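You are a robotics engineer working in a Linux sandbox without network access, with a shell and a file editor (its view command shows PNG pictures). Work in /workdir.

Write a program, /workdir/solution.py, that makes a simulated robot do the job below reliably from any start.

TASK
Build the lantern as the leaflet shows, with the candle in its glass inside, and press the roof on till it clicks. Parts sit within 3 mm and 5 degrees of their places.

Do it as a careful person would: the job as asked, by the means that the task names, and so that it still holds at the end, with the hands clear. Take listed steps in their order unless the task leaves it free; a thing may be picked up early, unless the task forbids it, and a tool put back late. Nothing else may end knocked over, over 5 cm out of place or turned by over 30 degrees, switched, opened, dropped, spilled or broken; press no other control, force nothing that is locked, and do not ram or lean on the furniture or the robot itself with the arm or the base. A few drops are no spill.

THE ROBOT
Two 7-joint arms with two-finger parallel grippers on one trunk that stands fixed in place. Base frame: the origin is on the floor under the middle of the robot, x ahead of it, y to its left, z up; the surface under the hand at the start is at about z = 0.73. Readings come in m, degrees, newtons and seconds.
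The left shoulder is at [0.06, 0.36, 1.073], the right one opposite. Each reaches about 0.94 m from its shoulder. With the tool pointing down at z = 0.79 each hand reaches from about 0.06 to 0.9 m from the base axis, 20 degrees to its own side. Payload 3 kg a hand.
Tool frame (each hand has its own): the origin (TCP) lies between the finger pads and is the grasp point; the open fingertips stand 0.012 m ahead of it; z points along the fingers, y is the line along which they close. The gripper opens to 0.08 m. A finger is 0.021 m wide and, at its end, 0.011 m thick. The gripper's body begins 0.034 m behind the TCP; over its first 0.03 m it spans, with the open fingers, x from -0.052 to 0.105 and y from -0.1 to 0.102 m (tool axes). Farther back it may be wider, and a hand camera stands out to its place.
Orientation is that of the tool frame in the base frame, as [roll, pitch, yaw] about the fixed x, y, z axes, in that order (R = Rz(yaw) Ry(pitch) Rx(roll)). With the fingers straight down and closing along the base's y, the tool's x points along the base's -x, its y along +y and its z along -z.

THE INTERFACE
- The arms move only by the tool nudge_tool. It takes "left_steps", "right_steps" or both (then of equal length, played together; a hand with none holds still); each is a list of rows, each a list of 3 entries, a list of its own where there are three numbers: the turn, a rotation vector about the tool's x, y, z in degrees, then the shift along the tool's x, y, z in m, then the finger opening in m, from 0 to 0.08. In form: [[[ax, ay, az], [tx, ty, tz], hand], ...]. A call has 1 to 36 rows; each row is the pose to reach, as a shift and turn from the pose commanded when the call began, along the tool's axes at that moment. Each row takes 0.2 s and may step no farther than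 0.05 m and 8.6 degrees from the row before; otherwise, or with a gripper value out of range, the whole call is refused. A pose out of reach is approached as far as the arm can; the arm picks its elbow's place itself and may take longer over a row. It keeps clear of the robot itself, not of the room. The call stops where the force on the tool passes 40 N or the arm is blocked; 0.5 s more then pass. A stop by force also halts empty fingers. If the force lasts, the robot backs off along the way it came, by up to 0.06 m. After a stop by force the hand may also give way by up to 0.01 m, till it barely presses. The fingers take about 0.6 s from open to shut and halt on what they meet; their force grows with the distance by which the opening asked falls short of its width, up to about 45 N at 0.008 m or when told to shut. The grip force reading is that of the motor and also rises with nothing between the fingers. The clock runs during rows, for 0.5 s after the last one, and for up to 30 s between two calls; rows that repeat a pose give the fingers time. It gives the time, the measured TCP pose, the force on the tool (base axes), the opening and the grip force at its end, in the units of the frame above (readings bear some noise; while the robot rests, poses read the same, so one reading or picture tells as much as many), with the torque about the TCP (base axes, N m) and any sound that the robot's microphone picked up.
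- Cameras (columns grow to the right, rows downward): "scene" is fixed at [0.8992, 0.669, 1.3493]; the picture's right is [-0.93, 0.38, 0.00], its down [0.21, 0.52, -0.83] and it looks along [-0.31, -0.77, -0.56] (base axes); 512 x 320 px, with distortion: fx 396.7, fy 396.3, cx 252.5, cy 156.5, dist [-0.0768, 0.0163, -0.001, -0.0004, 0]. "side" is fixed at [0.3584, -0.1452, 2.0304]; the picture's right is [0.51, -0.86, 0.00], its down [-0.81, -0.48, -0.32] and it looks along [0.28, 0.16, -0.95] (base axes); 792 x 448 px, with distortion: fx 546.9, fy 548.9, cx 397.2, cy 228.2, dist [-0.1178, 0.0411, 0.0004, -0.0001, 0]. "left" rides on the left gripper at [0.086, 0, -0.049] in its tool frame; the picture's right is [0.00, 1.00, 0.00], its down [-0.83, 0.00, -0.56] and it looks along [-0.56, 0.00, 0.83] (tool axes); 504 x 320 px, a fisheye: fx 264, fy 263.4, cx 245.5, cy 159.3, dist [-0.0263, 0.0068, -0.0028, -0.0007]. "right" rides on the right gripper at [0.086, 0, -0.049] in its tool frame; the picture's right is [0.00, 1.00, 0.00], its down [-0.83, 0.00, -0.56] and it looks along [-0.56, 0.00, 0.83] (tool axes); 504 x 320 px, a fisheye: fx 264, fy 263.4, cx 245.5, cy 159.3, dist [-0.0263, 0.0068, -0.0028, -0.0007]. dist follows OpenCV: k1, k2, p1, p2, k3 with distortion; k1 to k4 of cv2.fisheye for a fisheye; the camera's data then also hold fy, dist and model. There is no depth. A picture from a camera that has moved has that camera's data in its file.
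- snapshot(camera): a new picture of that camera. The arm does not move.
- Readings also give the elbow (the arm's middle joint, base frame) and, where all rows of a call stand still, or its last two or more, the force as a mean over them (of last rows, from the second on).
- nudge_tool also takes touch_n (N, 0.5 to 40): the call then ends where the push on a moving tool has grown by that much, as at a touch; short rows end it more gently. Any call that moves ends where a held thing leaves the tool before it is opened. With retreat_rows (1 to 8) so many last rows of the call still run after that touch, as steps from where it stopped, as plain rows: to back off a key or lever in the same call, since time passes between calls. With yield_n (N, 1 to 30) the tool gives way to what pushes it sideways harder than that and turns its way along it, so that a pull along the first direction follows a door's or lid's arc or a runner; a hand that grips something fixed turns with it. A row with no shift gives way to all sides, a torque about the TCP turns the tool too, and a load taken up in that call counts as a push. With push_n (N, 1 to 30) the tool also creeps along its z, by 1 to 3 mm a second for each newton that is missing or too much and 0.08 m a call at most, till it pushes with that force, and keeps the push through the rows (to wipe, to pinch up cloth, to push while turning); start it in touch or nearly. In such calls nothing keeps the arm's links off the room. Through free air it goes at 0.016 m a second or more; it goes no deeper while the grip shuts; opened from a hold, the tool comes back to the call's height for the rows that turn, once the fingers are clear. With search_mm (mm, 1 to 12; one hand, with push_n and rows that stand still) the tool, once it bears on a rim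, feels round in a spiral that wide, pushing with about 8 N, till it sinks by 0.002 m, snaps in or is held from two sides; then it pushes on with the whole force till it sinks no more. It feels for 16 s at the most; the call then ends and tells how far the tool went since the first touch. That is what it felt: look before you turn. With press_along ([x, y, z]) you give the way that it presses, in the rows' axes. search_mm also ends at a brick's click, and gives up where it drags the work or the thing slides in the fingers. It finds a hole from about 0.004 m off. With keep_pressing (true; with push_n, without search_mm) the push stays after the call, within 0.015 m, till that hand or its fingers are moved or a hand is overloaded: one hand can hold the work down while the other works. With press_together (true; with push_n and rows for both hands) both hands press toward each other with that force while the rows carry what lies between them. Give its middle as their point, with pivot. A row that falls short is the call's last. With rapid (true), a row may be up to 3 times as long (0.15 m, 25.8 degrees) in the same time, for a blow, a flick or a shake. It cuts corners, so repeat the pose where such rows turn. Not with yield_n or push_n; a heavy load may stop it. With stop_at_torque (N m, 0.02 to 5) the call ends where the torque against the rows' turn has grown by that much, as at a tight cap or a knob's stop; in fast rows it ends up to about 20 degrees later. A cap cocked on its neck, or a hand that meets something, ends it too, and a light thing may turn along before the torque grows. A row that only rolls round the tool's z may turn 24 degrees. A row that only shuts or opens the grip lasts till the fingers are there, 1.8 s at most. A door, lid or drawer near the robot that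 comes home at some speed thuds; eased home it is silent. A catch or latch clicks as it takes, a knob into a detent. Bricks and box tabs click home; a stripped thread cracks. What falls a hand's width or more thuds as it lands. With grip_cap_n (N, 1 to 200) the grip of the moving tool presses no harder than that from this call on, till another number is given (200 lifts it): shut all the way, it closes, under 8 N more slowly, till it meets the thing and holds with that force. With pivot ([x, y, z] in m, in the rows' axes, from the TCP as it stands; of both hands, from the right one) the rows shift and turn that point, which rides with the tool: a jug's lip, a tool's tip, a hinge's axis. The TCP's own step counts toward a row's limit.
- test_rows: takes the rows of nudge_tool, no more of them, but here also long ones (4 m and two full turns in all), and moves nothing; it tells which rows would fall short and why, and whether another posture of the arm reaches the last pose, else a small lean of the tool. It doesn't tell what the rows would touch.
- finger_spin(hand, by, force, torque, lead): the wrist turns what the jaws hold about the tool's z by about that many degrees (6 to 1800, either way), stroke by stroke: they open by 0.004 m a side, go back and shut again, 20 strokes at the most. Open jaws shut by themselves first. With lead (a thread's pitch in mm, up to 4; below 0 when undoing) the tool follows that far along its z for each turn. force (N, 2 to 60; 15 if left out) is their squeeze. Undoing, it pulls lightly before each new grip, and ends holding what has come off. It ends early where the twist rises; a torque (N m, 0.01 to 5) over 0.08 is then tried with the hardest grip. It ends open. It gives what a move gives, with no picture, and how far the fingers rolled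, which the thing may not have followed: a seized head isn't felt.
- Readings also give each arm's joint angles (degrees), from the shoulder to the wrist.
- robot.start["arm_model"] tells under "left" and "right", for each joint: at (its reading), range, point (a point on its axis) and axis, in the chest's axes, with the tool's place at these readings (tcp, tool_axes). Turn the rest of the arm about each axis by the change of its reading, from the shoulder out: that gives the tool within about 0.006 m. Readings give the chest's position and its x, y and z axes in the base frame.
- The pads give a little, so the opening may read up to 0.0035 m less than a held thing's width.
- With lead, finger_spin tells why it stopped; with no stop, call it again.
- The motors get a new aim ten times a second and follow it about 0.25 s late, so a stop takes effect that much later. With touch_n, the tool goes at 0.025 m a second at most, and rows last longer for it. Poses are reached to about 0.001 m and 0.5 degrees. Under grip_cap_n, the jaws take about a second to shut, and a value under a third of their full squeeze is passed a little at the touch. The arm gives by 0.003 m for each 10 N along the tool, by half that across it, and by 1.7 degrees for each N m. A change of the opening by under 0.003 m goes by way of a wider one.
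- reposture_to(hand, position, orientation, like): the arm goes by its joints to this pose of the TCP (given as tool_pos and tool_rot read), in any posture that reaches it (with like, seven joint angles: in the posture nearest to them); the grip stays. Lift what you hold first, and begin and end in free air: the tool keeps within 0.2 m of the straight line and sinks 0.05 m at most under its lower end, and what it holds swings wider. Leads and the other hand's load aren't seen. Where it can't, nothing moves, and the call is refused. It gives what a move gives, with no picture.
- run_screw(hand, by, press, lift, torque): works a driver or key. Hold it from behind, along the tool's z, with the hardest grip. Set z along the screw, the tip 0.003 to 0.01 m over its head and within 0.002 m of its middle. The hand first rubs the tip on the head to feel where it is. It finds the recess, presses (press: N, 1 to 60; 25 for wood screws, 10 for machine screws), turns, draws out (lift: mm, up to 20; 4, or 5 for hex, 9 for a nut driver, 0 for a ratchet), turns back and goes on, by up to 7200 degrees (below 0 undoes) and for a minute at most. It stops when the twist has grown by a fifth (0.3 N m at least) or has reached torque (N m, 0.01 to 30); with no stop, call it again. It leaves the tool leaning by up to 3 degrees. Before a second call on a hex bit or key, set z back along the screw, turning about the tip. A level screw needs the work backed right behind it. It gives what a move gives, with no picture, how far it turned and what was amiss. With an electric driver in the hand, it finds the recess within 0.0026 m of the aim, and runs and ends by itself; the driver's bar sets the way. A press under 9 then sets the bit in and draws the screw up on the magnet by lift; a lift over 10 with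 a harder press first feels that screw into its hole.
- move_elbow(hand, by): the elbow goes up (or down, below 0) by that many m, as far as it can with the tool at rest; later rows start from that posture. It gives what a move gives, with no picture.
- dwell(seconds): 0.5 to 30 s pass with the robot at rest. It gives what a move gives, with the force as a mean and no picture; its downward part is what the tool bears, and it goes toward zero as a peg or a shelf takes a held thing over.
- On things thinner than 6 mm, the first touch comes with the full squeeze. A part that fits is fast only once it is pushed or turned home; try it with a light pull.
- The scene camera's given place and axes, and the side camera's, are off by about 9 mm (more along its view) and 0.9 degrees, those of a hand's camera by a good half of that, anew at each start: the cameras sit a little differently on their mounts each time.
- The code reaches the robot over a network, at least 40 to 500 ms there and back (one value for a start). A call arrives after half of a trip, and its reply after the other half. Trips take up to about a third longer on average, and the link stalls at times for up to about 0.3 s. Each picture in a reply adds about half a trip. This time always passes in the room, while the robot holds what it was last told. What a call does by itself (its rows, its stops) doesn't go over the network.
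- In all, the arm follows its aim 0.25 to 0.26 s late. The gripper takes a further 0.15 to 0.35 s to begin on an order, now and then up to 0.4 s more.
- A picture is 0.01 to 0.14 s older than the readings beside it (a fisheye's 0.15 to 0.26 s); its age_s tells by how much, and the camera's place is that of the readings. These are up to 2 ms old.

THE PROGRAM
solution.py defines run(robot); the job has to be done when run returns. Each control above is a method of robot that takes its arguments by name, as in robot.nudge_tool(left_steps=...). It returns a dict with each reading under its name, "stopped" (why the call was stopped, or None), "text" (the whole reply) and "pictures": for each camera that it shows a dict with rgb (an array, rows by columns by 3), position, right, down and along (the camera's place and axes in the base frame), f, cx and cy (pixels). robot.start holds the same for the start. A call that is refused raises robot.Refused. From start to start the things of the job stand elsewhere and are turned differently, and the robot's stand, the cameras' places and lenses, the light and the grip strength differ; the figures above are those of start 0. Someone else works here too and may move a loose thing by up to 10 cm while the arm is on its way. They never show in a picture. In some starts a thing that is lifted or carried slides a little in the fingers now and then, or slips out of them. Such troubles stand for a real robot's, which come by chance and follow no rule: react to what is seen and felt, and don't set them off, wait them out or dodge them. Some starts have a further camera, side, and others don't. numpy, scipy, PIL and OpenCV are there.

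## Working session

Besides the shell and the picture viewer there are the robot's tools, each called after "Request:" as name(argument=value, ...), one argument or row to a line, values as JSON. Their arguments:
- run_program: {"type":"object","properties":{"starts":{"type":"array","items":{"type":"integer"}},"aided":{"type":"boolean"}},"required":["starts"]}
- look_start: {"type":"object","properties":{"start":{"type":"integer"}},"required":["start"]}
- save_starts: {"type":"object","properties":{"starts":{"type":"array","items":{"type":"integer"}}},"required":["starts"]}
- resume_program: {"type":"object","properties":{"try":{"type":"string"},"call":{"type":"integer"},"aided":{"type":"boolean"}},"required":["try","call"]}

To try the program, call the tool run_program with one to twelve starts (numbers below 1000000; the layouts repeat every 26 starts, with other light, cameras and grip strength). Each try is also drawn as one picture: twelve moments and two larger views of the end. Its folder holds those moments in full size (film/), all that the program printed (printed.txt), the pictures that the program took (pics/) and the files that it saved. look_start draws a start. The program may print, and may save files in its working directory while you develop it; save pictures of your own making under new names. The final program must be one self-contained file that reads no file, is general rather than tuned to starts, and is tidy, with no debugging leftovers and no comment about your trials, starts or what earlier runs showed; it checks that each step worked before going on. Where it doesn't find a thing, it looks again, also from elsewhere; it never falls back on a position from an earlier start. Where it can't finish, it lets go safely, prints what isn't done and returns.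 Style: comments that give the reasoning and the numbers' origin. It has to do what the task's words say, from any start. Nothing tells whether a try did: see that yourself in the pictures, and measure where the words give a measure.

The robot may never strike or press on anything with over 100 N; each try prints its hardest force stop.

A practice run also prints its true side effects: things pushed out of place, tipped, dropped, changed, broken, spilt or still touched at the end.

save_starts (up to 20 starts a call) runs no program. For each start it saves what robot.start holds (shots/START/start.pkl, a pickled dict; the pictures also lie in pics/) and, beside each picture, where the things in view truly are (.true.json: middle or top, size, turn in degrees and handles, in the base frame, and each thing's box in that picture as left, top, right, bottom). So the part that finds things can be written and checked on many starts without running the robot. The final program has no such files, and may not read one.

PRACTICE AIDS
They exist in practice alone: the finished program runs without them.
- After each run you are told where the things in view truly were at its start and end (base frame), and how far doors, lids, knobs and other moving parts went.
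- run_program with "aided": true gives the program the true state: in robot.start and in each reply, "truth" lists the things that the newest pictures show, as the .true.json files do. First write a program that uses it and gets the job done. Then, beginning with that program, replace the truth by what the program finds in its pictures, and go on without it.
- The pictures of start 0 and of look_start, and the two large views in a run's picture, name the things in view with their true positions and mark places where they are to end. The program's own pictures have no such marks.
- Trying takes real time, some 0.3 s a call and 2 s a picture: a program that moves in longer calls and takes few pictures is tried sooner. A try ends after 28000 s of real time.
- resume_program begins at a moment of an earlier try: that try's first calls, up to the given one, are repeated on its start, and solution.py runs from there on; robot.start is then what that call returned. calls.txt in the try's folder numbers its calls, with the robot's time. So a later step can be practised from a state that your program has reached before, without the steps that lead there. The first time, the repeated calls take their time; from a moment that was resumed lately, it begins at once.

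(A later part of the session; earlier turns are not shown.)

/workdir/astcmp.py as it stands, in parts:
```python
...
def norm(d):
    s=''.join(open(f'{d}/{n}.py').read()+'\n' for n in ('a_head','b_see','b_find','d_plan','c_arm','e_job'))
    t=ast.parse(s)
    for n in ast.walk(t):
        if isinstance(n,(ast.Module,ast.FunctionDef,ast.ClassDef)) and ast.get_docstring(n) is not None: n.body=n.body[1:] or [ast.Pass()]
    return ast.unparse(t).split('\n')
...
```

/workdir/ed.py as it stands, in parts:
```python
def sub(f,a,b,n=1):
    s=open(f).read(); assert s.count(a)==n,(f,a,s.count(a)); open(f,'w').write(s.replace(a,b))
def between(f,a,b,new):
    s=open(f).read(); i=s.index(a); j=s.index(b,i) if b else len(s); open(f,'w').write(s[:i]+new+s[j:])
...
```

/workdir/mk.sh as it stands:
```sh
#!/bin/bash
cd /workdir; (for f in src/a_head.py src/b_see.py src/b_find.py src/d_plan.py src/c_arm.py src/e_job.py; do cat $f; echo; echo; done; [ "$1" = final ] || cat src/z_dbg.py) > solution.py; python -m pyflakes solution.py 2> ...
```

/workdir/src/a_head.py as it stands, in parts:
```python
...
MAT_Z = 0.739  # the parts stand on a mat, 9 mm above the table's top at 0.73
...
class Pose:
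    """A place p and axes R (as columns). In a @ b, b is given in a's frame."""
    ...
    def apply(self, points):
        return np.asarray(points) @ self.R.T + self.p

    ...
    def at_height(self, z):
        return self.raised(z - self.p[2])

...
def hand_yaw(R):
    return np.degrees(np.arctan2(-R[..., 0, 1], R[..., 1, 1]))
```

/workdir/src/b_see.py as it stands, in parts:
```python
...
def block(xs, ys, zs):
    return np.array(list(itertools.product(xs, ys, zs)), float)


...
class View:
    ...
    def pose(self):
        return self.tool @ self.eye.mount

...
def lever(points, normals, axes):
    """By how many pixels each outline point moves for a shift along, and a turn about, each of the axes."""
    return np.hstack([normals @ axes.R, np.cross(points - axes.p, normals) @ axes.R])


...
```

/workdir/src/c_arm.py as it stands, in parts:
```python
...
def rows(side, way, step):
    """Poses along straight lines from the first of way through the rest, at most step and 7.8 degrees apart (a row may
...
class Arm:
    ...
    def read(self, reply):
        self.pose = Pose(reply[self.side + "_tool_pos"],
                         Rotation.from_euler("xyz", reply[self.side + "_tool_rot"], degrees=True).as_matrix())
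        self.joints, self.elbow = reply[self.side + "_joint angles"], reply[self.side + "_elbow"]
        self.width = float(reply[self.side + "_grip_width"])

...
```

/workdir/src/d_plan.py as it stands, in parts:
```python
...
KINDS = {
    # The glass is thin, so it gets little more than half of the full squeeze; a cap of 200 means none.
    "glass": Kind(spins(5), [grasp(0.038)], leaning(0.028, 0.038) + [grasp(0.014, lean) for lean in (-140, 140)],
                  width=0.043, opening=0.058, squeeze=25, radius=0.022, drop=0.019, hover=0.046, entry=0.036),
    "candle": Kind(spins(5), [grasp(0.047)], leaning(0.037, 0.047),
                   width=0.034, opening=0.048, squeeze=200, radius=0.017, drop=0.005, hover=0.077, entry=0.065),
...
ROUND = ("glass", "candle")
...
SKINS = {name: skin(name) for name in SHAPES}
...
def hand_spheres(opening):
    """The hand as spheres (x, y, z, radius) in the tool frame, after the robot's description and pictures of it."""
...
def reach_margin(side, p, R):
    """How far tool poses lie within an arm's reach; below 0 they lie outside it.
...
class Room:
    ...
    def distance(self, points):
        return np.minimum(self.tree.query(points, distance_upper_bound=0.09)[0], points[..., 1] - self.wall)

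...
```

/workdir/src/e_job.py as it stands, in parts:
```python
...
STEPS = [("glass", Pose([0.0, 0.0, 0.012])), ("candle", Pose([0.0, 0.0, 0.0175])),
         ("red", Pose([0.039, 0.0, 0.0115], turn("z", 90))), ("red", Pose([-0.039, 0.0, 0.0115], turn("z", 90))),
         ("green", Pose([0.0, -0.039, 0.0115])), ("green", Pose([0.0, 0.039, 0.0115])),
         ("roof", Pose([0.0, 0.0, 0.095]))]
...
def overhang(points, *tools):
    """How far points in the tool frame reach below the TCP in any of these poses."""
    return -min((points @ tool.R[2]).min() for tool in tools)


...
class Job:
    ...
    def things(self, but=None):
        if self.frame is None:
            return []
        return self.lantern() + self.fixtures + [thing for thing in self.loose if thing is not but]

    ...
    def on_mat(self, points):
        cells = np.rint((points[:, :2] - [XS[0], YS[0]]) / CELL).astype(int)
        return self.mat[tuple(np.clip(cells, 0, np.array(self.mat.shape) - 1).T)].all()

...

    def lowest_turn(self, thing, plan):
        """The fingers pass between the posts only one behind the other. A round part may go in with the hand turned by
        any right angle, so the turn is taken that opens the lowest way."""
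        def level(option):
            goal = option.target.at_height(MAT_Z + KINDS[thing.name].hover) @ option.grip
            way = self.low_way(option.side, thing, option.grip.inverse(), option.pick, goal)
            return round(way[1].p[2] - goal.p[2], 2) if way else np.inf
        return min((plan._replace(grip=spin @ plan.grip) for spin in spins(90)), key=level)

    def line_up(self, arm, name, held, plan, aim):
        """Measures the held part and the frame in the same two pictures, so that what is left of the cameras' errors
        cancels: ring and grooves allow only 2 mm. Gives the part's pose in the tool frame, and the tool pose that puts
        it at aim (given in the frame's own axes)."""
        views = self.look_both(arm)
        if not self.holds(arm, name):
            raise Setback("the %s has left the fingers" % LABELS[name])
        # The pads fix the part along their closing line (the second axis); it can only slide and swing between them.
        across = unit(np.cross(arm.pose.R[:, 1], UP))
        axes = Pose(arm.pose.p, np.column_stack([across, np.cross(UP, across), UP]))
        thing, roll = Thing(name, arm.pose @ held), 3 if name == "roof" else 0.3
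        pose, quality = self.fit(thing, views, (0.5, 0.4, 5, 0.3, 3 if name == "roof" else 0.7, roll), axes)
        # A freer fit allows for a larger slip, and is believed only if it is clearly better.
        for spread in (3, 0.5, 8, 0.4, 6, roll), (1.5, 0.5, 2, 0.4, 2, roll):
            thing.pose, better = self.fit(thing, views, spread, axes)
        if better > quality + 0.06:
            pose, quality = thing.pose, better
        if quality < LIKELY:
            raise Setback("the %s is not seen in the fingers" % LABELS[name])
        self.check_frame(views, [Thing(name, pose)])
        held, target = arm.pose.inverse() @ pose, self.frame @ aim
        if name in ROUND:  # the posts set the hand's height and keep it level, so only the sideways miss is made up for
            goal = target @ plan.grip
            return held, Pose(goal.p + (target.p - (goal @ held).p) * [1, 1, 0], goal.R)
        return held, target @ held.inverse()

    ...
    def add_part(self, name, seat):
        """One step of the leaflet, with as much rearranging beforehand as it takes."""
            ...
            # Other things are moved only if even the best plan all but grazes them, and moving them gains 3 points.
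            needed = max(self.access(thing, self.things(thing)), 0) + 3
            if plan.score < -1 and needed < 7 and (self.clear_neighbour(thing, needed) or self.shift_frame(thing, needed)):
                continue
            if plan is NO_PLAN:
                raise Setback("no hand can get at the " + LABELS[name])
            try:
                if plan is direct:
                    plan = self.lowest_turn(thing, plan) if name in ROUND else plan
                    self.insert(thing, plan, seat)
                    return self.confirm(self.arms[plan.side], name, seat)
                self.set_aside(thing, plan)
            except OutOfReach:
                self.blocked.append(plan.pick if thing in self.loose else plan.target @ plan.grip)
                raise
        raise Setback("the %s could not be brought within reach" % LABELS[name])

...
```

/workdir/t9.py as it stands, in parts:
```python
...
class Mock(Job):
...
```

```bash
cd /workdir && cat src/b_see.py src/b_find.py; cat src/z_dbg.py; cat t9.py
```

```text
# ------------------------------------------------------------------------------------- the parts, and fitting them

# A hand camera's nominal place in the tool frame, from the robot's description; its axes are right, down and along.
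MOUNT = Pose([0.086, 0.0, -0.049], turn("y", -34.2) @ turn("z", 90))


def block(xs, ys, zs):
    return np.array(list(itertools.product(xs, ys, zs)), float)


def circle(radius, z, n=40):
    a = np.arange(n) * 2 * math.pi / n
    return np.column_stack([radius * np.cos(a), radius * np.sin(a), np.full(n, z)])


def turned(*profile):
    """Corners of a round body, from pairs of radius and height."""
    return np.vstack([circle(r, z) for r, z in profile])


def squared(*profile):
    """Corners of a square body, from pairs of half side and height."""
    return np.vstack([block((-h, h), (-h, h), (z,)) for h, z in profile])


# Each part as convex pieces of one colour, with the origin in the middle of its underside. The sizes are the kit's,
# measured from close pictures. Only pieces with a clear edge are listed: of the striped candle, its red upper half.
POST_TOP = 0.102
POSTS = [np.vstack([block((0.0321 * i, 0.046 * i), (0.0321 * j, 0.046 * j), (0.011, 0.098)),
                    block((0.0321 * i, 0.0452 * i), (0.0321 * j, 0.0452 * j), (POST_TOP,))])
         for i in (-1, 1) for j in (-1, 1)]
PLATE = np.vstack([block((-a, a), (-b, b), (0.0036, 0.011)) for a, b in ((0.052, 0.0507), (0.0507, 0.052))])
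SHAPES = {
    "frame": [("dark", piece) for piece in [PLATE] + POSTS],
    "glass": [("amber", turned((0.0215, 0.0013), (0.0219, 0.0403)))],
    "candle": [("red", turned((0.0171, 0.0205), (0.0171, 0.0515), (0.0162, 0.0525)))],
    "red": [("red", block((-0.0355, 0.0355), (-0.0015, 0.0015), (0.0, 0.089)))],
    "green": [("green", block((-0.0355, 0.0355), (-0.0015, 0.0015), (0.0, 0.089)))],
    "roof": [("dark", squared((0.0499, 0.0), (0.0519, 0.0067), (0.0519, 0.0093), (0.042, 0.012))),
             ("dark", squared((0.042, 0.012), (0.012, 0.038))),
             ("brass", turned((0.01, 0.0453), (0.01, 0.058), (0.006, 0.062)))],
    "rack": [("wood", block((-0.046, 0.046), (-0.099, 0.099), (0.0, 0.017)))],
}
FOOT = turned((0.0171, 0.0), (0.0171, 0.0102))  # the candle's green foot, which tells the ends of a lying one apart
RIM = (0.0193, 0.0219, 0.0403)  # inner radius, outer radius and height of the glass's rim, which shows as a dark line
CLASSES = ("mat", "dark", "red", "green", "brass", "amber", "rim")
# The step in each of View.channels that counts as a full edge: well above the grain, well below a part against the mat.
CONTRAST = {"dark": 0.12, "rim": 0.12, "red": 0.15, "green": 0.08, "amber": 0.06, "brass": 0.15}


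def hand_outline(tool, opening):
    """Convex pieces of a gripper that may hide things: each finger's tip and root, and last the body."""
    finger = [(0.0, 0.015, 0.011), (0.0, 0.017, -0.01)], [(0.0, 0.017, -0.008), (0.012, 0.045, -0.034)]
    pieces = [np.vstack([block((-0.0105, 0.0105), (s * (opening / 2 + a), s * (opening / 2 + b)), (z,))
                         for a, b, z in piece]) for s in (-1, 1) for piece in finger]
    return [tool.apply(piece) for piece in pieces + [block((-0.032, 0.032), (-0.102, 0.102), (-0.034, -0.1))]]


class View:
    """One picture of a hand camera (eye is its Arm), split into channels in which the parts stand out from the mat."""

    def __init__(self, eye, picture, tool, hands):
        self.eye, self.lens, self.tool, self.hands = eye, picture, tool, hands
        rgb = picture["rgb"].astype(np.float32)
        # Cast and brightness differ between cameras, so colours are taken relative to the mat, which becomes (1, 1, 1).
        if eye.cast is None:
            eye.cast = self.mat_colour(rgb)
        rgb /= eye.cast
        r, g, b = rgb.transpose(2, 0, 1)
        grey = (abs(r - g) < 0.04 * g) & (abs(b - g) < 0.04 * g)
        r, g, b = rgb.transpose(2, 0, 1) / (np.percentile(g[grey], 70) if grey.mean() > 0.05 else 170.0)
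        amber = (r - b) / (r + b + 0.1)
        red = (r - g) / (r + g + 0.1)
        # Blur mixes light, not grey values: the usual gamma of 2.2 is undone wherever an edge has to lie true.
        self.linear = [r ** 2.2, g ** 2.2, b ** 2.2]
        self.channels = {"dark": -np.minimum(g, 1.3) ** 2.2, "rim": -np.minimum(g, 1.2), "red": red, "green": -red,
                         "amber": np.minimum(amber, 0.2), "brass": amber}
        # Rough masks in the order of CLASSES, and one of all pixels. Each limit lies between a part's colour and the mat's.
        plain = (abs(red) < 0.04) & (abs(amber) < 0.045)
        line = cv2.morphologyEx(np.minimum(g, 1.0), cv2.MORPH_BLACKHAT, np.ones((7, 7)))
        self.classes = np.dstack([plain & (g > 0.6), (abs(red) < 0.08) & (abs(amber) < 0.1) & (g < 0.56), red > 0.25,
                                  red < -0.08, (amber > 0.27) & (red < 0.2), (amber > 0.045) & (amber < 0.25) & (g > 0.55),
                                  cv2.dilate(line, np.ones((3, 3))) > 0.1, g >= 0])

    def mat_colour(self, rgb):
        """The mat is the bright and least warm surface on the table ahead; the rest is wood or parts."""
        u, v, seen = self.pixels(block(np.arange(0.62, 0.88, 0.01), np.arange(-0.3, 0.3, 0.01), (MAT_Z,)) - self.pose.p)
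        c = rgb[v[seen].astype(int), u[seen].astype(int)]
        c = c[c[:, 1] > 0.75 * np.percentile(c[:, 1], 80)]
        warm = c[:, 0] / c[:, 2]
        c = np.median(c[warm < 1.1 * np.percentile(warm, 20)], 0)
        return c / c[1]

    @property
    def pose(self):
        return self.tool @ self.eye.mount

    def pixels(self, rays):
        """Column and row of each ray by OpenCV's fisheye model, and whether it is in the picture."""
        x, y, z = np.moveaxis(rays @ self.pose.R, -1, 0)
        r = np.hypot(x, y) + 1e-12
        angle = np.arctan2(r, z)
        scale = angle / r * np.polyval([*self.lens["dist"][::-1], 1.0], angle ** 2)
        u, v = self.lens["cx"] + self.lens["f"] * scale * x, self.lens["cy"] + self.lens["fy"] * scale * y
        rows, columns = self.lens["rgb"].shape[:2]
        return u, v, (angle < 1.0) & (u > 1) & (u < columns - 2) & (v > 1) & (v < rows - 2)


def outline(vertices, eye):
    """The silhouette of a convex piece: its corners in order, and each side's outward normal, square to the view."""
    rays = vertices - eye
    ahead = unit(unit(rays).mean(0))
    a = unit(np.cross(ahead, [0.31, 0.57, 0.76]))  # any direction will do that no camera looks along
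    flat = rays @ np.column_stack([a, np.cross(ahead, a)]) / np.maximum(rays @ ahead, 1e-4)[:, None]
    loop = vertices[cv2.convexHull(flat.astype(np.float32), returnPoints=False)[:, 0]]
    normals = unit(np.cross(loop - eye, np.roll(loop, -1, 0) - eye))
    return loop, normals * -np.sign(normals @ ahead)[:, None]


def covers(vertices, eye, rays, margin):
    """Which rays meet a convex piece, widened by margin (radians)."""
    return (rays @ outline(vertices, eye)[1].T).max(-1) < margin


def contour(name, pose, view, others):
    """Yields colour, points and normals, a point to every 3 pixels of the part's outline where an edge should show."""
    eye, pixel = view.pose.p, 1 / view.lens["f"]
    pieces = [(colour, pose.apply(vertices)) for colour, vertices in SHAPES[name]]
    if name == "candle" and pose.tilt > 45:
        pieces.append(("green", pose.apply(FOOT)))
    curves = [(colour, vertices, 1.0) for colour, vertices in pieces]
    if name == "glass" and pose.local(eye)[2] > RIM[2] + 0.01:
        curves += [("rim", pose.apply(circle(r, RIM[2])), sign) for r, sign in ((RIM[0], -1.0), (RIM[1], 1.0))]
    for colour, vertices, sign in curves:
        loop, normals = outline(vertices, eye)
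        ends = np.roll(loop, -1, 0)
        run = np.r_[0, np.cumsum(np.linalg.norm(unit(ends - eye) - unit(loop - eye), axis=1))]
        at = np.arange(0.5 * pixel, run[-1], 3 * pixel)
        k = np.searchsorted(run, at) - 1
        t = (at - run[k]) / (run[k + 1] - run[k])
        near, far = np.linalg.norm(loop[k] - eye, axis=1), np.linalg.norm(ends[k] - eye, axis=1)
        t = t * near / (t * near + (1 - t) * far)  # from a share of the angle to a share of the side's length
        points, normals = loop[k] + t[:, None] * (ends[k] - loop[k]), sign * normals[k]
        rays, distance = unit(points - eye), np.linalg.norm(points - eye, axis=1)
        keep = view.pixels(rays)[2]
        if name in ("red", "green") and pose.tilt < 20:
            keep &= points[:, 2] > MAT_Z + 0.021  # a standing pane's foot is hidden in the rack or in the frame
        # No edge shows against a piece of like colour, nor behind something nearer.
        for other, body in pieces:
            if body is not vertices and colour != "rim" and (other == colour or colour == "dark"):
                keep &= ~covers(body, eye, rays + 2 * pixel * normals, 0.0) & ~covers(body, eye, rays, -0.3 * pixel)
        for other, body in others + [("dark", piece) for piece in view.hands]:
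            hides = (distance > np.linalg.norm(body.mean(0) - eye)) | (other == colour) | (colour in ("dark", "rim"))
            keep &= ~(hides & covers(body, eye, rays, 2.5 * pixel))
        yield colour, points[keep], normals[keep]


def across(image, view, points, normals, offsets):
    """Samples an image across the outline, at offsets in pixels (outward is positive)."""
    rays = unit(points - view.pose.p)[:, None] + offsets[..., None] / view.lens["f"] * normals[:, None]
    u, v, _ = view.pixels(rays)
    return map_coordinates(image, [v, u], order=1, mode="nearest")


def edges(name, pose, view, others, window):
    """Looks for an edge within window pixels of each outline point. Gives the points, their normals (in pixels a metre),
    the steps at each half pixel, the best edge's offset in pixels, and its strength from 0 to 1."""
    s = np.arange(-window - 1, window + 1.25, 0.5)
    found = []
    for colour, points, normals in contour(name, pose, view, others):
        values = across(view.channels[colour], view, points, normals, s)
        steps = (values[:, :-4] - values[:, 4:]) / CONTRAST[colour]
        a, b, c = steps[:, :-2], steps[:, 1:-1], steps[:, 2:]
        merit = ((b >= a) & (b > c)) * np.sqrt(np.maximum(b, 0)) * np.exp(-0.5 * (s[3:-3] / window) ** 2)
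        i, k = np.arange(len(steps)), merit.argmax(1)
        a, b, c = a[i, k], b[i, k], c[i, k]
        offset = s[k + 3] + 0.25 * np.clip((a - c) / np.minimum(a - 2 * b + c, -1e-9), -1, 1)  # a parabola's peak
        if colour in ("red", "green"):
            # In a colour ratio the brighter side spreads. The true edge is where the light is half of each side's.
            strip = np.stack([across(plane, view, points, normals, offset[:, None] + np.linspace(-2, 3, 11))
                              for plane in view.linear], -1)
            strip -= strip[:, :1]
            outside = (strip * strip[:, -1:]).sum(-1) / ((strip[:, -1:] ** 2).sum(-1) + 1e-9)
            offset += np.clip(3.25 - 0.5 * np.clip(outside, 0, 1).sum(1), -1.0, 1.5)
        scale = view.lens["f"] / np.linalg.norm(points - view.pose.p, axis=1)
        found.append((points, normals * scale[:, None], steps, offset, np.clip(b, 0, 1) * (merit[i, k] > 0)))
    return [np.concatenate(column) for column in zip(*found)]


def lever(points, normals, axes):
    """By how many pixels each outline point moves for a shift along, and a turn about, each of the axes."""
    return np.hstack([normals @ axes.R, np.cross(points - axes.p, normals) @ axes.R])


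def moved(pose, axes, twist):
    return axes @ Pose(twist[:3], Rotation.from_rotvec(twist[3:]).as_matrix()) @ axes.inverse() @ pose


def fit(name, start, views, others, spread, axes=None, eyes=()):
    """Fits a part's pose to the views. Gives it with its quality: the share of the outline with an edge within a pixel.

    spread tells how far start may be off: three shifts in mm and three turns in degrees, in axes (the part's own if
    left out). others are the pieces that may hide it. The mounts of eyes are fitted along with it; the robot's
    description has them off by about 4 mm (more along the view) and half a degree (0.008 radians).
    """
    axes = axes or start
    loose_mount = [0.004, 0.004, 0.008, 0.008, 0.008, 0.008]
    sigma = np.r_[np.array(spread[:3]) / 1000, np.radians(spread[3:]), loose_mount * len(eyes)]
    mounts, x = [eye.mount for eye in eyes], np.zeros(len(sigma))
    if not eyes:
        # A random search from coarse to fine, so that the outline does not lock on a neighbouring edge. It reads a
        # table of the steps within 24 pixels of each point: 99 columns of half a pixel, with no offset in column 49.
        points, normals, steps, _, _ = map(np.concatenate, zip(*(edges(name, start, v, others, 24) for v in views)))
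        if len(points) < 12:
            return start, 0.0
        J, steps = lever(points, normals, axes), np.pad(np.tanh(np.maximum(steps, 0)), ((0, 0), (1, 1)))
        random = np.random.default_rng(0)
        pool = random.normal(size=(600, 6)) * 1.3
        for blur, scatter in ((4.0, 0.3), (2.0, 0.12), (1.0, 0.05), (0.5, 0.0)):
            table = gaussian_filter1d(steps, blur, axis=1)
            k = np.clip(np.rint(2 * (pool * sigma) @ J.T).astype(int) + 49, 0, 98)
            score = table[np.arange(len(J)), k].mean(1) - 0.002 * (pool ** 2).sum(1)
            best = pool[np.argsort(-score)[:20]]
            pool = np.vstack([best, np.repeat(best, 20, 0) + scatter * random.normal(size=(400, 6))])
        x = best[0] * sigma
    # Least squares in shrinking windows. Far-off edges lose weight, and all count 0.3, as neighbours err alike.
    for window in (14, 10, 7, 5, 3, 2, 2) if eyes else (3, 2, 2):
        pose, rows, offsets, weights = moved(start, axes, x[:6]), [], [], []
        for view in views:
            points, normals, _, offset, weight = edges(name, pose, view, others, window)
            rows.append(np.hstack([lever(points, normals, axes)]
                                  + [-lever(points, normals, view.pose) * (view.eye is eye) for eye in eyes]))
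            offsets.append(offset)
            weights.append(weight)
        J, offset, weight = np.concatenate(rows), np.concatenate(offsets), np.concatenate(weights)
        step = np.zeros(len(x))
        for _ in range(6):
            w = 0.3 * weight / (1 + ((offset - J @ step) / (0.25 * window)) ** 2)
            step = np.linalg.solve(J.T @ (J * w[:, None]) + np.diag(sigma ** -2), J.T @ (w * offset) - x / sigma ** 2)
        x += step
        for i, eye in enumerate(eyes):
            eye.mount = mounts[i] @ moved(Pose(), Pose(), x[6 + 6 * i:12 + 6 * i])
    return moved(start, axes, x[:6]), float(np.sum(weight * (abs(offset - J @ step) < 1.0)) / (len(J) + 5))
# ------------------------------------------------------------------------------------------- searching the table

# The grid covers all of the table that the hands reach, up to the height of the frame. Its cells are small enough
# for a fit to start from.
CELL, LAYER = 0.003, 0.006
XS, YS, ZS = np.arange(0.46, 1.0, CELL), np.arange(-0.56, 0.5, CELL), MAT_Z + LAYER * np.arange(17)
# For each part: points in its own frame that should show a colour (weight above 0) or, lying just outside it, should not.
SHEET = block((-0.03, -0.015, 0.0, 0.015, 0.03), (0.0,), (0.024, 0.042, 0.06, 0.078, 0.084))
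MARGIN = np.vstack([block((-0.044, 0.044), (0.0,), (0.042, 0.06, 0.078)), block((-0.03, 0.0, 0.03), (0.0,), (0.098,))])
PROBES = {
    "frame": [("dark", 0.4, block((-0.04, 0.0, 0.04), (-0.04, 0.0, 0.04), (0.012,))),
              ("dark", 0.6, block((-0.039, 0.039), (-0.039, 0.039), (0.06, 0.078, 0.096))),
              ("dark", -0.5, squared((0.07, 0.012))), ("dark", -0.3, block((-0.07, 0.07), (0.0,), (0.012,)))],
    "roof": [("dark", 0.6, np.vstack([squared((0.043, 0.012), (0.025, 0.024)), circle(0.043, 0.012, 4)])),
             ("brass", 0.4, circle(0.003, 0.054, 4)), ("dark", -0.4, circle(0.068, 0.006, 4))],
    "candle": [("red", 1.0, np.vstack([circle(0.011, z, 6) for z in (0.03, 0.048)])),
               ("red", -1.0, circle(0.03, 0.042, 8)), ("green", 0.3, circle(0.011, 0.006, 6))],
    "glass": [("amber", 0.4, circle(0.008, 0.024, 6)), ("rim", 0.6, circle(0.0206, 0.0403, 20)),
              ("rim", -0.3, circle(0.032, 0.0403, 20))],
    "red": [("red", 1.0, SHEET), ("red", -0.4, MARGIN)],
    "green": [("green", 1.0, SHEET), ("green", -0.4, MARGIN)],
}


def colour_volume(views):
    """For each colour class and cell, the share of the views that show it there. Only inside a part do all agree."""
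    sums = np.zeros((len(ZS), len(XS), len(YS), len(CLASSES) + 1), np.float32)
    cells = np.dstack([*np.meshgrid(XS, YS, indexing="ij"), np.zeros(sums.shape[1:3])])
    for view in views:
        for layer, z in zip(sums, ZS):
            u, v, seen = view.pixels(cells + z * UP - view.pose.p)
            layer[seen] += view.classes[np.rint(v[seen]).astype(int), np.rint(u[seen]).astype(int)]
    return dict(zip(CLASSES, np.moveaxis(sums[..., :-1] / (sums[..., -1:] + 0.5), -1, 0).copy()))


def upright(name):
    """The postures in which a part may stand, leaving out those that look alike."""
    square = range(-45, 45, 15)
    yaws = {"frame": square, "roof": square, "glass": [0], "candle": [0]}.get(name, range(-90, 90, 10))
    return [Pose(R=turn("z", yaw)) for yaw in yaws]


def fallen(name):
    """The postures in which a part may lie: on its side in any direction, or anyhow, with its lowest corner on the mat."""
    corners = np.vstack([vertices for _, vertices in SHAPES[name]] + [[0.0, 0.0, 0.0]])
    level = [turn("z", yaw) @ turn("x", 90) for yaw in range(0, 360, 15)]
    return [Pose(-R @ corners.mean(0) * [1, 1, 0] - (corners @ R[2]).min() * UP, R)
            for R in level + list(Rotation.random(400, 0).as_matrix())]


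def candidates(name, volume, allowed, postures, count, per_place=1):
    """Yields the poses that match the part's probes best, from count places at least 5 cells apart."""
    scores = np.zeros((len(postures), *allowed.shape), np.float32)
    for score, posture in zip(scores, postures):
        for colour, weight, points in PROBES[name]:
            for i, j, k in np.rint(posture.apply(points) / (CELL, CELL, LAYER)).astype(int):
                score += weight / len(points) * np.roll(volume[colour][np.clip(k, 0, len(ZS) - 1)], (-i, -j), (0, 1))
    scores *= allowed
    for _ in range(count):
        _, i, j = np.unravel_index(scores.argmax(), scores.shape)
        i, j = max(i - 5, 0), max(j - 5, 0)
        place = scores[:, i:i + 11, j:j + 11]
        for k in np.argsort(-place.max((1, 2)))[:per_place]:
            di, dj = np.unravel_index(place[k].argmax(), place[k].shape)
            yield Pose([XS[i + di], YS[j + dj], MAT_Z]) @ postures[k]
        place[:] = 0


def mat_cells(volume):
    """The cells of the mat: the hull of the largest patch of its colour, since parts hide some of it."""
    plain = cv2.morphologyEx((volume["mat"][0] > 0.45).astype(np.uint8), cv2.MORPH_OPEN, np.ones((3, 3)))
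    _, labels, stats, _ = cv2.connectedComponentsWithStats(plain)
    cells = np.argwhere(labels == 1 + stats[1:, cv2.CC_STAT_AREA].argmax())[:, ::-1].astype(np.int32)
    return cv2.fillConvexPoly(np.zeros_like(plain), cv2.convexHull(cells), 1)


import pickle, time, traceback
np.set_printoptions(suppress=True, linewidth=200, precision=1)
_T = open('trace.txt', 'w'); _PICS = []; _SEEN = {}; _STATE = dict(truth=[], t=0, n=0, job=None)
def _log(*a): print(*a, file=_T, flush=True)
def _fmt(t): return f"{t['name'].split()[-1]}{np.round(np.array(t['centre'])*1e3).astype(int).tolist()}y{t.get('yaw',0):.0f}t{t.get('tilt',0):.0f}".replace(' ', '')
def _new(r):
    if r.get('truth'): _STATE['truth'] = r['truth']
    new = [n for n in map(_fmt, r.get('truth', [])) if n not in _SEEN]
    for n in new: _SEEN[n] = 1
    return ' '.join(new)
def _ps(p): return f"{np.round(p.p*1e3, 1).tolist()}y{p.yaw:.1f}t{p.tilt:.1f}".replace(' ', '')
class _Spy:
    def __init__(s, robot): s.r = robot; s.start = robot.start; _log(_new(robot.start))
    def __getattr__(s, k): return getattr(s.r, k)
    def nudge_tool(s, **k):
        r = s.r.nudge_tool(**k); side = 'left' if 'left_steps' in k else 'right'; _STATE['t'] = r['t']; _STATE['n'] += 1
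        extra = [l for l in r['text'].split('\n') if not l.startswith(('left_', 'right_', 'chest', 't:', 'stops so far')) and 'allow a turn' not in l]
        _log('     ', _STATE['n'], side[0], r['t'], np.array(r[side+'_tool_pos'])*1e3, 'F', r[side+'_contact_force'], 'w', r[side+'_grip_width'], r[side+'_grasp_force'], 'J', np.round(r[side+'_joint angles']).astype(int).tolist(), 'E', np.round(np.array(r[side+'_elbow'])*1e3).astype(int).tolist(), extra or '', _new(r))
        for l in extra:
            if 'as was asked' not in l and 'snap' not in l and 'hardest press' not in l: print('  !', _STATE['n'], l[:110])
        return r
    def reposture_to(s, **k):
        r = s.r.reposture_to(**k); _STATE['n'] += 1; print('  unwind', _STATE['n'], k['hand'], np.round(k['like']), np.round(r[k['hand']+'_joint angles']), np.round(np.array(r[k['hand']+'_tool_pos'])*1e3)); return r
    def move_elbow(s, **k):
        r = s.r.move_elbow(**k); side = k['hand']; _STATE['n'] += 1
        _log('     ', _STATE['n'], side[0], r['t'], np.array(r[side+'_tool_pos'])*1e3, 'ELBOW', 'J', np.round(r[side+'_joint angles']).astype(int).tolist(), 'E', np.round(np.array(r[side+'_elbow'])*1e3).astype(int).tolist(), [l for l in r['text'].split('\n') if not l.startswith(('left_', 'right_', 'chest', 't:', 'stops so far'))]); return r
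    def test_rows(s, **k):
        r = s.r.test_rows(**k); _STATE['n'] += 1; _log('    test', r['text'][:300].replace('\n', '|')); return r
    def snapshot(s, camera):
        r = s.r.snapshot(camera=camera); _STATE['n'] += 1; J = _STATE['job']
        _PICS.append(dict(tag=str(_STATE['n']), side=camera, pic=dict(r['pictures'][camera]), truth=r.get('truth'), tools={k: (b.pose.p.copy(), b.pose.R.copy(), b.width) for k, b in J.arms.items()}))
        _log('    shot', len(_PICS)-1, camera, _new(r)); return r
_fit0 = fit
def fit(name, start, views, others, spread, axes=None, eyes=()):
    t = time.process_time(); pose, q = _fit0(name, start, views, others, spread, axes, eyes); err = ''
    n = 'pane' if name in ('red', 'green') else name; h = dict(glass=.02, candle=.0305, roof=.031, pane=.0445, frame=.051)[n]
    L = [np.array(t['centre']) for t in _STATE['truth'] if t['name'].endswith(n)]
    if L: err = 'err ' + str(min((pose.apply([0, 0, h])-c for c in L), key=np.linalg.norm)*1e3)
    _log('   fit', name, len(views), spread, _ps(start), '->', _ps(pose), f'q{q:.2f}', err, f'{time.process_time()-t:.1f}s'); return pose, q
def _wrap(name):
    f = getattr(Job, name)
    def g(self, *a, **k):
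        d = [(x.name+_ps(x.pose) if isinstance(x, Thing) else f"{x.side} s{x.score:.1f} pick y{hand_yaw(x.pick.R):.0f} l{180-x.pick.tilt:.0f} put y{hand_yaw(x.target.R@x.grip.R):.0f} {_ps(x.target)}" if isinstance(x, Plan) and x.side else x if isinstance(x, (str, int)) else '') for x in a]
        _log('==', name, _STATE['t'], *d)
        if name in ('set_aside', 'slide_frame'): print('  >', _STATE['n'], name, *d)
        try: return f(self, *a, **k)
        except Setback as e:
            if name in ('add_part', 'survey'): _log('SETBACK', e); print('  @', _STATE['n'], end=' ')
            raise
    setattr(Job, name, g)
for _n in ('survey', 'add_part', 'insert', 'set_aside', 'slide_frame', 'line_up', 'release', 'let_go', 'grip'): _wrap(_n)
_init0 = Job.__init__
def _init(self, robot): _STATE['job'] = self; _init0(self, robot)
Job.__init__ = _init
_run0 = run
def run(robot):
    try: _run0(_Spy(robot))
    except Exception: print(traceback.format_exc()[-700:])
    finally:
        J = _STATE['job']; pickle.dump(_PICS, open('log.pkl', 'wb'))
        pickle.dump(({s: a.mount.__dict__ for s, a in J.arms.items()}, (J.frame or Pose()).__dict__), open('cal.pkl', 'wb'))
        print('t', _STATE['t'], 'cpu', round(time.process_time()))
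exec(open('off.py').read()+open('src/c_arm.py').read()+open('src/e_job.py').read())
import json
class Mock(Job):
    def __init__(s,start,rng):
        T={}
        for f in glob.glob(f'shots/{start}/pics/*.true.json'):
            j=json.load(open(f)); j=j if isinstance(j,list) else j.get('things',j)
            for t in j: T[t['name'].split()[-1]]=t
        F=Pose([*T['frame']['centre'][:2],MAT_Z]); s.frame=F; s.shifted=np.zeros(3); s.built=[]; s.blocked=[]; s.out=[]; s.rear=F.p[0]+.21; s.right=F.p[1]-.35
        s.loose=[Thing(n,Pose([*T[n]['centre'][:2],MAT_Z],turn('z',T[n]['yaw']*(n=='roof')))) for n in('glass','candle','roof')]
        s.loose+=[Thing('red' if k>1 else 'green',Pose(F.p+[.035,.137+.05*k,0])) for k in range(4)]
        X,Y=XS[:,None]-F.p[0],YS-F.p[1]
        s.mat=((abs(X-.055)<.155)&(abs(Y)<.35)).astype(np.uint8); s.fixtures=[Thing('rack',F@Pose([.035,.212,0]))]; s.arms=dict(left=0,right=0)
        if rng:
            th=s.loose[rng.integers(3)]; others=s.things(th)
            while 1:
                a=rng.uniform(0,7); q=Pose(th.pose.p+rng.uniform(.04,.1)*np.array([np.cos(a),np.sin(a),0]),th.pose.R); pts=q.apply(SKINS[th.name]); l=pts-F.p
                if s.room(others).distance(pts).min()>.012 and abs(q.p[0]-F.p[0]-.055)<.14 and abs(q.p[1]-F.p[1])<.33 and not((abs(l[:,0]-.035)<.06)&(abs(l[:,1]-.215)<.113)).any() and np.linalg.norm(q.p-F.p)>.07: break
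            th.pose=q; s.out.append(f"[{th.name}{(q.p[:2]-F.p[:2]).round(2)}]")
    def d(s,th,P):
        sp=hand_spheres(KINDS[th.name].opening); c=(s.room(s.things(th)).distance(P.pick.apply(sp[:,:3]))-sp[:,3]).min()
        return f"{th.name[:2]}:{P.side[0]}{P.score:.0f}/l{180-P.pick.tilt:.0f}c{min(c*1e3,99):.0f}"
    def low(s,th,P,goal):
        if th.name not in ROUND: return
        held=P.grip.inverse(); st=Pose(.022*way_up(P.pick))@P.pick; hang=overhang(held.apply(SKINS[th.name]),st,goal); w=s.low_way(P.side,th,held,st,goal)
        s.out.append((f"{th.name[0].upper()}{(w[1].p[2]-hang-MAT_Z)*1e3:.0f}v{len(w)-4}" if w else th.name[0].upper()+'high')+f"{P.side[0]}{hand_yaw(goal.R):.0f}")
    def set_aside(s,th,P): s.out.append(s.d(th,P)+'>'+str((P.target.p[:2]-s.frame.p[:2]).round(2))); s.low(th,P,(P.target@P.grip).raised(.025)); th.pose=P.target
    def insert(s,th,P,seat):
        if P.score<6: s.out.append(s.d(th,P))
        s.low(th,P,(P.target@P.grip).at_height(MAT_Z+KINDS[th.name].hover+P.grip.p[2]))
        s.loose.remove(th); s.depth+=[round(P.grip.p[2]*1e3)] if KINDS[th.name] is PANE else []
    def slide_frame(s,P):
        if P is NO_PLAN: return False
        shift=P.target.p; s.out.append('slide'+str((shift[:2]*1e3).round())); s.frame=Pose(shift)@s.frame; s.shifted=s.shifted+shift; return True
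    def confirm(s,*a): pass
    def go(s):
        s.depth=[]
        for st in STEPS[:2]:
            try: s.add_part(*st)
            except Setback as e: s.out.append('FAIL '+str(e)); break
            s.built.append(st)
for k in eval(sys.argv[1]):
    t0=time.time(); m=Mock(k%26,np.random.default_rng(k) if k>25 else None); m.go()
    if len(m.out)>(k>25) or len(sys.argv)>2: print(k,k%26,' '.join(m.out),round(time.time()-t0),flush=True)
```

```bash
cd /workdir && cat off.py; cat ed.py; cat > t15.py <<'EOF'
src=open('t9.py').read().split("for k in eval")[0]
exec(src)
def low_way(self, side, thing, held, start, goal):
    room, load = self.room(self.things(thing)), held.apply(SKINS[thing.name][::3])
    spheres = np.vstack([hand_spheres(KINDS[thing.name].width), np.pad(load, ((0, 0), (0, 1)))])
    square = [self.frame.apply(p) for p in block((-0.08, 0.0, 0.125), (-0.125, 0.0, 0.125), (0.0,)) if p.any()]
    routes = [[]] + [[a] for a in square] + [[a, b] for a in square for b in square if 0 < np.linalg.norm(a - b) < 0.13]
    levels = MAT_Z + np.array([0.025, 0.046, 0.077]) + overhang(load, start, goal)
    res=[]
    for level, route in itertools.product(np.unique(np.maximum(levels, max(start.p[2], goal.p[2]))), routes):
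        way = [pose.at_height(level) for pose in [start] + [Pose(p, goal.R) for p in route] + [goal]]
        poses = rows(side, way, 0.01)
        p, R = np.array([pose.p for pose in poses]), np.array([pose.R for pose in poses])
        centres = p[:, None] + spheres[:, :3] @ R.transpose(0, 2, 1)
        c=(np.minimum(room.distance(centres), centres[..., 2] - MAT_Z) - spheres[:, 3]).min()
        res.append((round(c*1e3,1), round((level-MAT_Z)*1e3), [tuple(np.round((r-self.frame.p)[:2],3).tolist()) for r in route], bool(self.on_mat(p)), round(reach_margin(side,p,R).min()*1e3)))
    res.sort(key=lambda r:-r[0])
    print(thing.name, side, 'from', (start.p-self.frame.p).round(3), 'yaw', round(float(hand_yaw(start.R))), round(float(hand_yaw(goal.R))), 'frame', self.frame.p.round(3))
    for r in res[:3]: print('    ', r)
    return Job.low_way(self, side, thing, held, start, goal)
Mock.low_way=low_way
for k in eval(sys.argv[1]):
    m=Mock(k,None); m.depth=[]; m.add_part(*STEPS[0]); print(k, m.out)
EOF
python t15.py "[0,18]"
```

```text
import os; os.environ['OMP_NUM_THREADS']='1'; os.environ['OPENBLAS_NUM_THREADS']='1'
exec(open('src/a_head.py').read()+open('src/b_see.py').read()+open('src/b_find.py').read()+open('src/d_plan.py').read())
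import pickle,glob,sys,time
from sheet import sheet
np.set_printoptions(suppress=True,linewidth=200,precision=2)
class Eye:
    def __init__(s): s.mount=MOUNT; s.cast=None
def load(d):
    log=pickle.load(open(d+'/log.pkl','rb')); E={s:Eye() for s in SIDE}; V=[]
    for l in log:
        p,R,w=l['tools'][l['side']]; o=l['tools'][{'left':'right','right':'left'}[l['side']]]; v=View(E[l['side']],l['pic'],Pose(p,R),hand_outline(Pose(p,R),w)[:-1]+(hand_outline(Pose(*o[:2]),o[2]) if abs(o[0][1])<.2 else [])); v.tag=l['tag']; v.truth=l.get('truth'); v.side=l['side']; v.tools=l['tools']; V.append(v)
    return E,V
def tp(t): return Pose([t['centre'][0],t['centre'][1],t['centre'][2]-t['size'][2]/2],turn('z',t['yaw']))
def truth(v,n): return [tp(t) for t in v.truth if t['name'].endswith(n)]
def bodies(*L): return [(c,p.apply(b)) for n,p in L for c,b in SHAPES[n]]
def draw(v,L,others=[],sc=3,box=None,fingers=False):
    im=cv2.resize(v.lens['rgb'][:,:,::-1],None,fx=sc,fy=sc,interpolation=cv2.INTER_CUBIC)
    U=[]
    for n,p in L:
        for c,P,N in contour(n,p,v,others):
            u,w,_=v.pixels(P-v.pose.p); U+=list(zip(u,w))
            for a,b in zip(u,w): cv2.circle(im,(int(((a+.5)*sc-.5)*16),int(((b+.5)*sc-.5)*16)),16,(255,255,0),-1,shift=4)
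    if fingers:
        for f in v.hands:
            u,w,_=v.pixels(outline(f,v.pose.p)[0]-v.pose.p); cv2.polylines(im,[(np.c_[u,w]*sc).astype(np.int32)],True,(255,0,255),1)
    if box:
        c=np.mean(U,0) if U else (250,160); x=int(np.clip(c[0]-box/2,0,504-box))*sc; y=int(np.clip(c[1]-box/2,0,320-box))*sc; im=im[y:y+box*sc,x:x+box*sc].copy()
    return im
def calib(E,V,F):
    return fit('frame',F,[v for v in V if v.tag=='calib'],[],(8,8,.1,.01,.01,5),eyes=list(E.values()))
def mstr(e):
    d=MOUNT.inverse()@e.mount; return f"{d.p*1e3} {Rotation.from_matrix(d.R).as_rotvec(degrees=True)}"
def calib(E,V,F):
    return fit('frame',F,[v for v in V if v.tag in('calib','survey')],[],(8,8,.1,.01,.01,5),eyes=list(E.values()))
def loadc(d):
    E,V=load(d); m,G=pickle.load(open(d+'/cal.pkl','rb'))
    for s in E: E[s].mount=Pose(**m[s])
    return E,V,Pose(**G)
def tag(V,t): return [v for v in V if v.tag==t]
def nearest(L,p): return min(L,key=lambda q:np.linalg.norm(q.p-p))
def sub(f,a,b,n=1):
    s=open(f).read(); assert s.count(a)==n,(f,a,s.count(a)); open(f,'w').write(s.replace(a,b))
def between(f,a,b,new):
    s=open(f).read(); i=s.index(a); j=s.index(b,i) if b else len(s); open(f,'w').write(s[:i]+new+s[j:])
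H,S,F,P,A,J=[f'src/{n}.py' for n in ('a_head','b_see','b_find','d_plan','c_arm','e_job')]
glass left from [0.12 0.09 0.04] yaw -10 0 frame [ 0.68 -0.02  0.74]
     (np.float64(10.2), 114, [(0.125, -0.125), (0.0, -0.125)], True, -93)
     (np.float64(1.8), 114, [(0.125, 0.0)], True, -29)
     (np.float64(1.8), 114, [(0.125, -0.125), (0.125, 0.0)], True, -93)
glass left from [0.12 0.09 0.04] yaw -10 90 frame [ 0.68 -0.02  0.74]
     (np.float64(10.2), 114, [(0.125, 0.0)], True, -29)
     (np.float64(10.2), 114, [(0.125, -0.125), (0.125, 0.0)], True, -93)
     (np.float64(10.2), 114, [(0.125, 0.125), (0.125, 0.0)], True, -29)
glass left from [0.12 0.09 0.04] yaw -10 180 frame [ 0.68 -0.02  0.74]
     (np.float64(10.2), 114, [(0.125, -0.125), (0.0, -0.125)], True, -93)
     (np.float64(1.8), 114, [(0.125, 0.0)], True, -29)
     (np.float64(1.8), 114, [(0.125, -0.125), (0.125, 0.0)], True, -93)
glass left from [0.12 0.09 0.04] yaw -10 -90 frame [ 0.68 -0.02  0.74]
     (np.float64(10.2), 114, [(0.125, 0.0)], True, -29)
     (np.float64(10.2), 114, [(0.125, -0.125), (0.125, 0.0)], True, -93)
     (np.float64(10.2), 114, [(0.125, 0.125), (0.125, 0.0)], True, -29)
glass left from [0.12 0.09 0.06] yaw -10 0 frame [ 0.68 -0.02  0.74]
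     (np.float64(10.2), 114, [(0.125, -0.125), (0.0, -0.125)], True, -93)
     (np.float64(1.8), 114, [(0.125, 0.0)], True, -29)
     (np.float64(1.8), 114, [(0.125, -0.125), (0.125, 0.0)], True, -93)
0 ['Ghighl-0']
glass left from [-0.07  0.1   0.05] yaw -20 0 frame [0.78 0.08 0.74]
     (np.float64(39.7), 104, [], True, 99)
     (np.float64(39.2), 104, [(-0.08, 0.125)], True, 94)
     (np.float64(16.8), 73, [], True, 99)
glass left from [-0.07  0.17  0.04] yaw 10 0 frame [0.78 0.08 0.74]
     (np.float64(4.1), 114, [(-0.08, -0.125), (0.0, -0.125)], True, -19)
     (np.float64(1.7), 114, [(-0.08, 0.0)], True, 35)
     (np.float64(1.7), 114, [(-0.08, -0.125), (-0.08, 0.0)], True, 35)
glass left from [-0.07  0.17  0.04] yaw 10 90 frame [0.78 0.08 0.74]
     (np.float64(3.9), 114, [(-0.08, 0.125), (-0.08, 0.0)], True, -5)
     (np.float64(1.1), 114, [(-0.08, 0.0)], True, -5)
     (np.float64(1.1), 114, [(-0.08, -0.125), (-0.08, 0.0)], True, -13)
glass left from [-0.07  0.17  0.04] yaw 10 180 frame [0.78 0.08 0.74]
     (np.float64(1.7), 114, [(-0.08, 0.125), (-0.08, 0.0)], True, 33)
     (np.float64(1.4), 114, [], True, 35)
     (np.float64(1.3), 114, [(-0.08, 0.0)], True, 35)
glass left from [-0.07  0.17  0.04] yaw 10 -90 frame [0.78 0.08 0.74]
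     (np.float64(3.9), 114, [(-0.08, 0.125), (-0.08, 0.0)], True, 35)
     (np.float64(1.8), 114, [(-0.08, -0.125), (-0.08, 0.0)], True, 35)
     (np.float64(1.8), 114, [(-0.08, -0.125), (0.0, -0.125)], True, -19)
glass left from [-0.07  0.17  0.06] yaw 10 0 frame [0.78 0.08 0.74]
     (np.float64(4.1), 114, [(-0.08, -0.125), (0.0, -0.125)], True, -19)
     (np.float64(1.7), 114, [(-0.08, 0.0)], True, 35)
     (np.float64(1.7), 114, [(-0.08, -0.125), (-0.08, 0.0)], True, 35)
18 ['gl:l10/l15c14>[-0.06  0.17]', 'G26v0l-0', 'Ghighl-0']
```

```bash
cd /workdir && python - <<'EOF'
from ed import *
between(J,"    def lowest_turn(self, thing, plan):","    def line_up(self","")
sub(J,"                    plan = self.lowest_turn(thing, plan) if name in ROUND else plan\n","")
sub(S,'''        rows, columns = self.lens["rgb"].shape[:2]
        return u, v, (angle < 1.0) & (u > 1) & (u < columns - 2) & (v > 1) & (v < rows - 2)''','''        height, width = self.lens["rgb"].shape[:2]
        return u, v, (angle < 1.0) & (u > 1) & (u < width - 2) & (v > 1) & (v < height - 2)''')
sub(S,"pose, rows, offsets, weights = moved","pose, levers, offsets, weights = moved")
sub(S,'''            rows.append(np.hstack([lever(points, normals, axes)]
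                                  + [-lever''','''            levers.append(np.hstack([lever(points, normals, axes)]
                                    + [-lever''')
sub(S,"np.concatenate(rows)","np.concatenate(levers)")
EOF
./mk.sh; grep -n "rows" src/b_see.py src/b_find.py src/d_plan.py; python t9.py "range(0,26)" 2>&1 | cut -c1-150
```

```text
1380 solution.py
0 0 Ghighl-0 C77v1r-0 2
1 1 G47v1r-0 slide[-42.   0.] ca:l6/l25c13>[ 0.12 -0.11] C46v0l155 C77v1r-0 27
2 2 gl:r7/l15c12>[ 0.13 -0.06] G26v0r150 G77v1r-0 C77v1r-0 7
3 3 G47v1r-0 C77v1r-0 2
4 4 G47v1r-0 C77v1r-0 1
5 5 G47v1r-0 C77v1r-0 1
6 6 gl:r6/l20c12>[ 0.13 -0.02] G26v0r170 G47v1r-0 C77v1r-0 9
7 7 G47v1r-0 C77v1r-0 1
8 8 G47v0r-0 ca:r7/l30c19>[ 0.11 -0.07] C77v0r90 C77v1r-0 9
9 9 gl:r6/l30c17>[ 0.13 -0.05] Ghighr-80 G47v2r-0 C77v1r-0 8
10 10 G47v2r-0 C77v1r-0 1
11 11 G47v1r-0 ca:r10/l10c15>[ 0.13 -0.07] C25v0r5 C77v1r-0 5
12 12 G47v1r-0 C77v1r-0 1
13 13 G47v1r-0 C77v1l-0 2
14 14 G47v1r-0 C77v1r-0 1
15 15 G47v0r-0 C77v0r-0 2
16 16 slide[-15. -26.] G77v1l-0 C77v1r-0 28
17 17 G47v1r-0 C77v0r-0 2
18 18 gl:l10/l15c14>[-0.06  0.17] G26v0l-0 Ghighl-0 ca:r11/l0c13>[-0.06 -0.13] C25v0r35 C77v1l-0 15
19 19 Ghighr-0 C77v1r-0 1
20 20 G47v1r-0 C77v0r-0 1
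21 21 gl:r4/l0c3 G47v2r-0 C77v0r-0 34
22 22 G47v2l-0 C77v1l-0 2
23 23 gl:r7/l25c19>[-0.01 -0.12] G77v1r50 G47v1r-0 C77v1r-0 23
24 24 gl:r5/l25c13>[ 0.08 -0.13] G77v0r100 G47v1r-0 C77v1r-0 36
25 25 G47v1r-0 C77v1r-0 2
```

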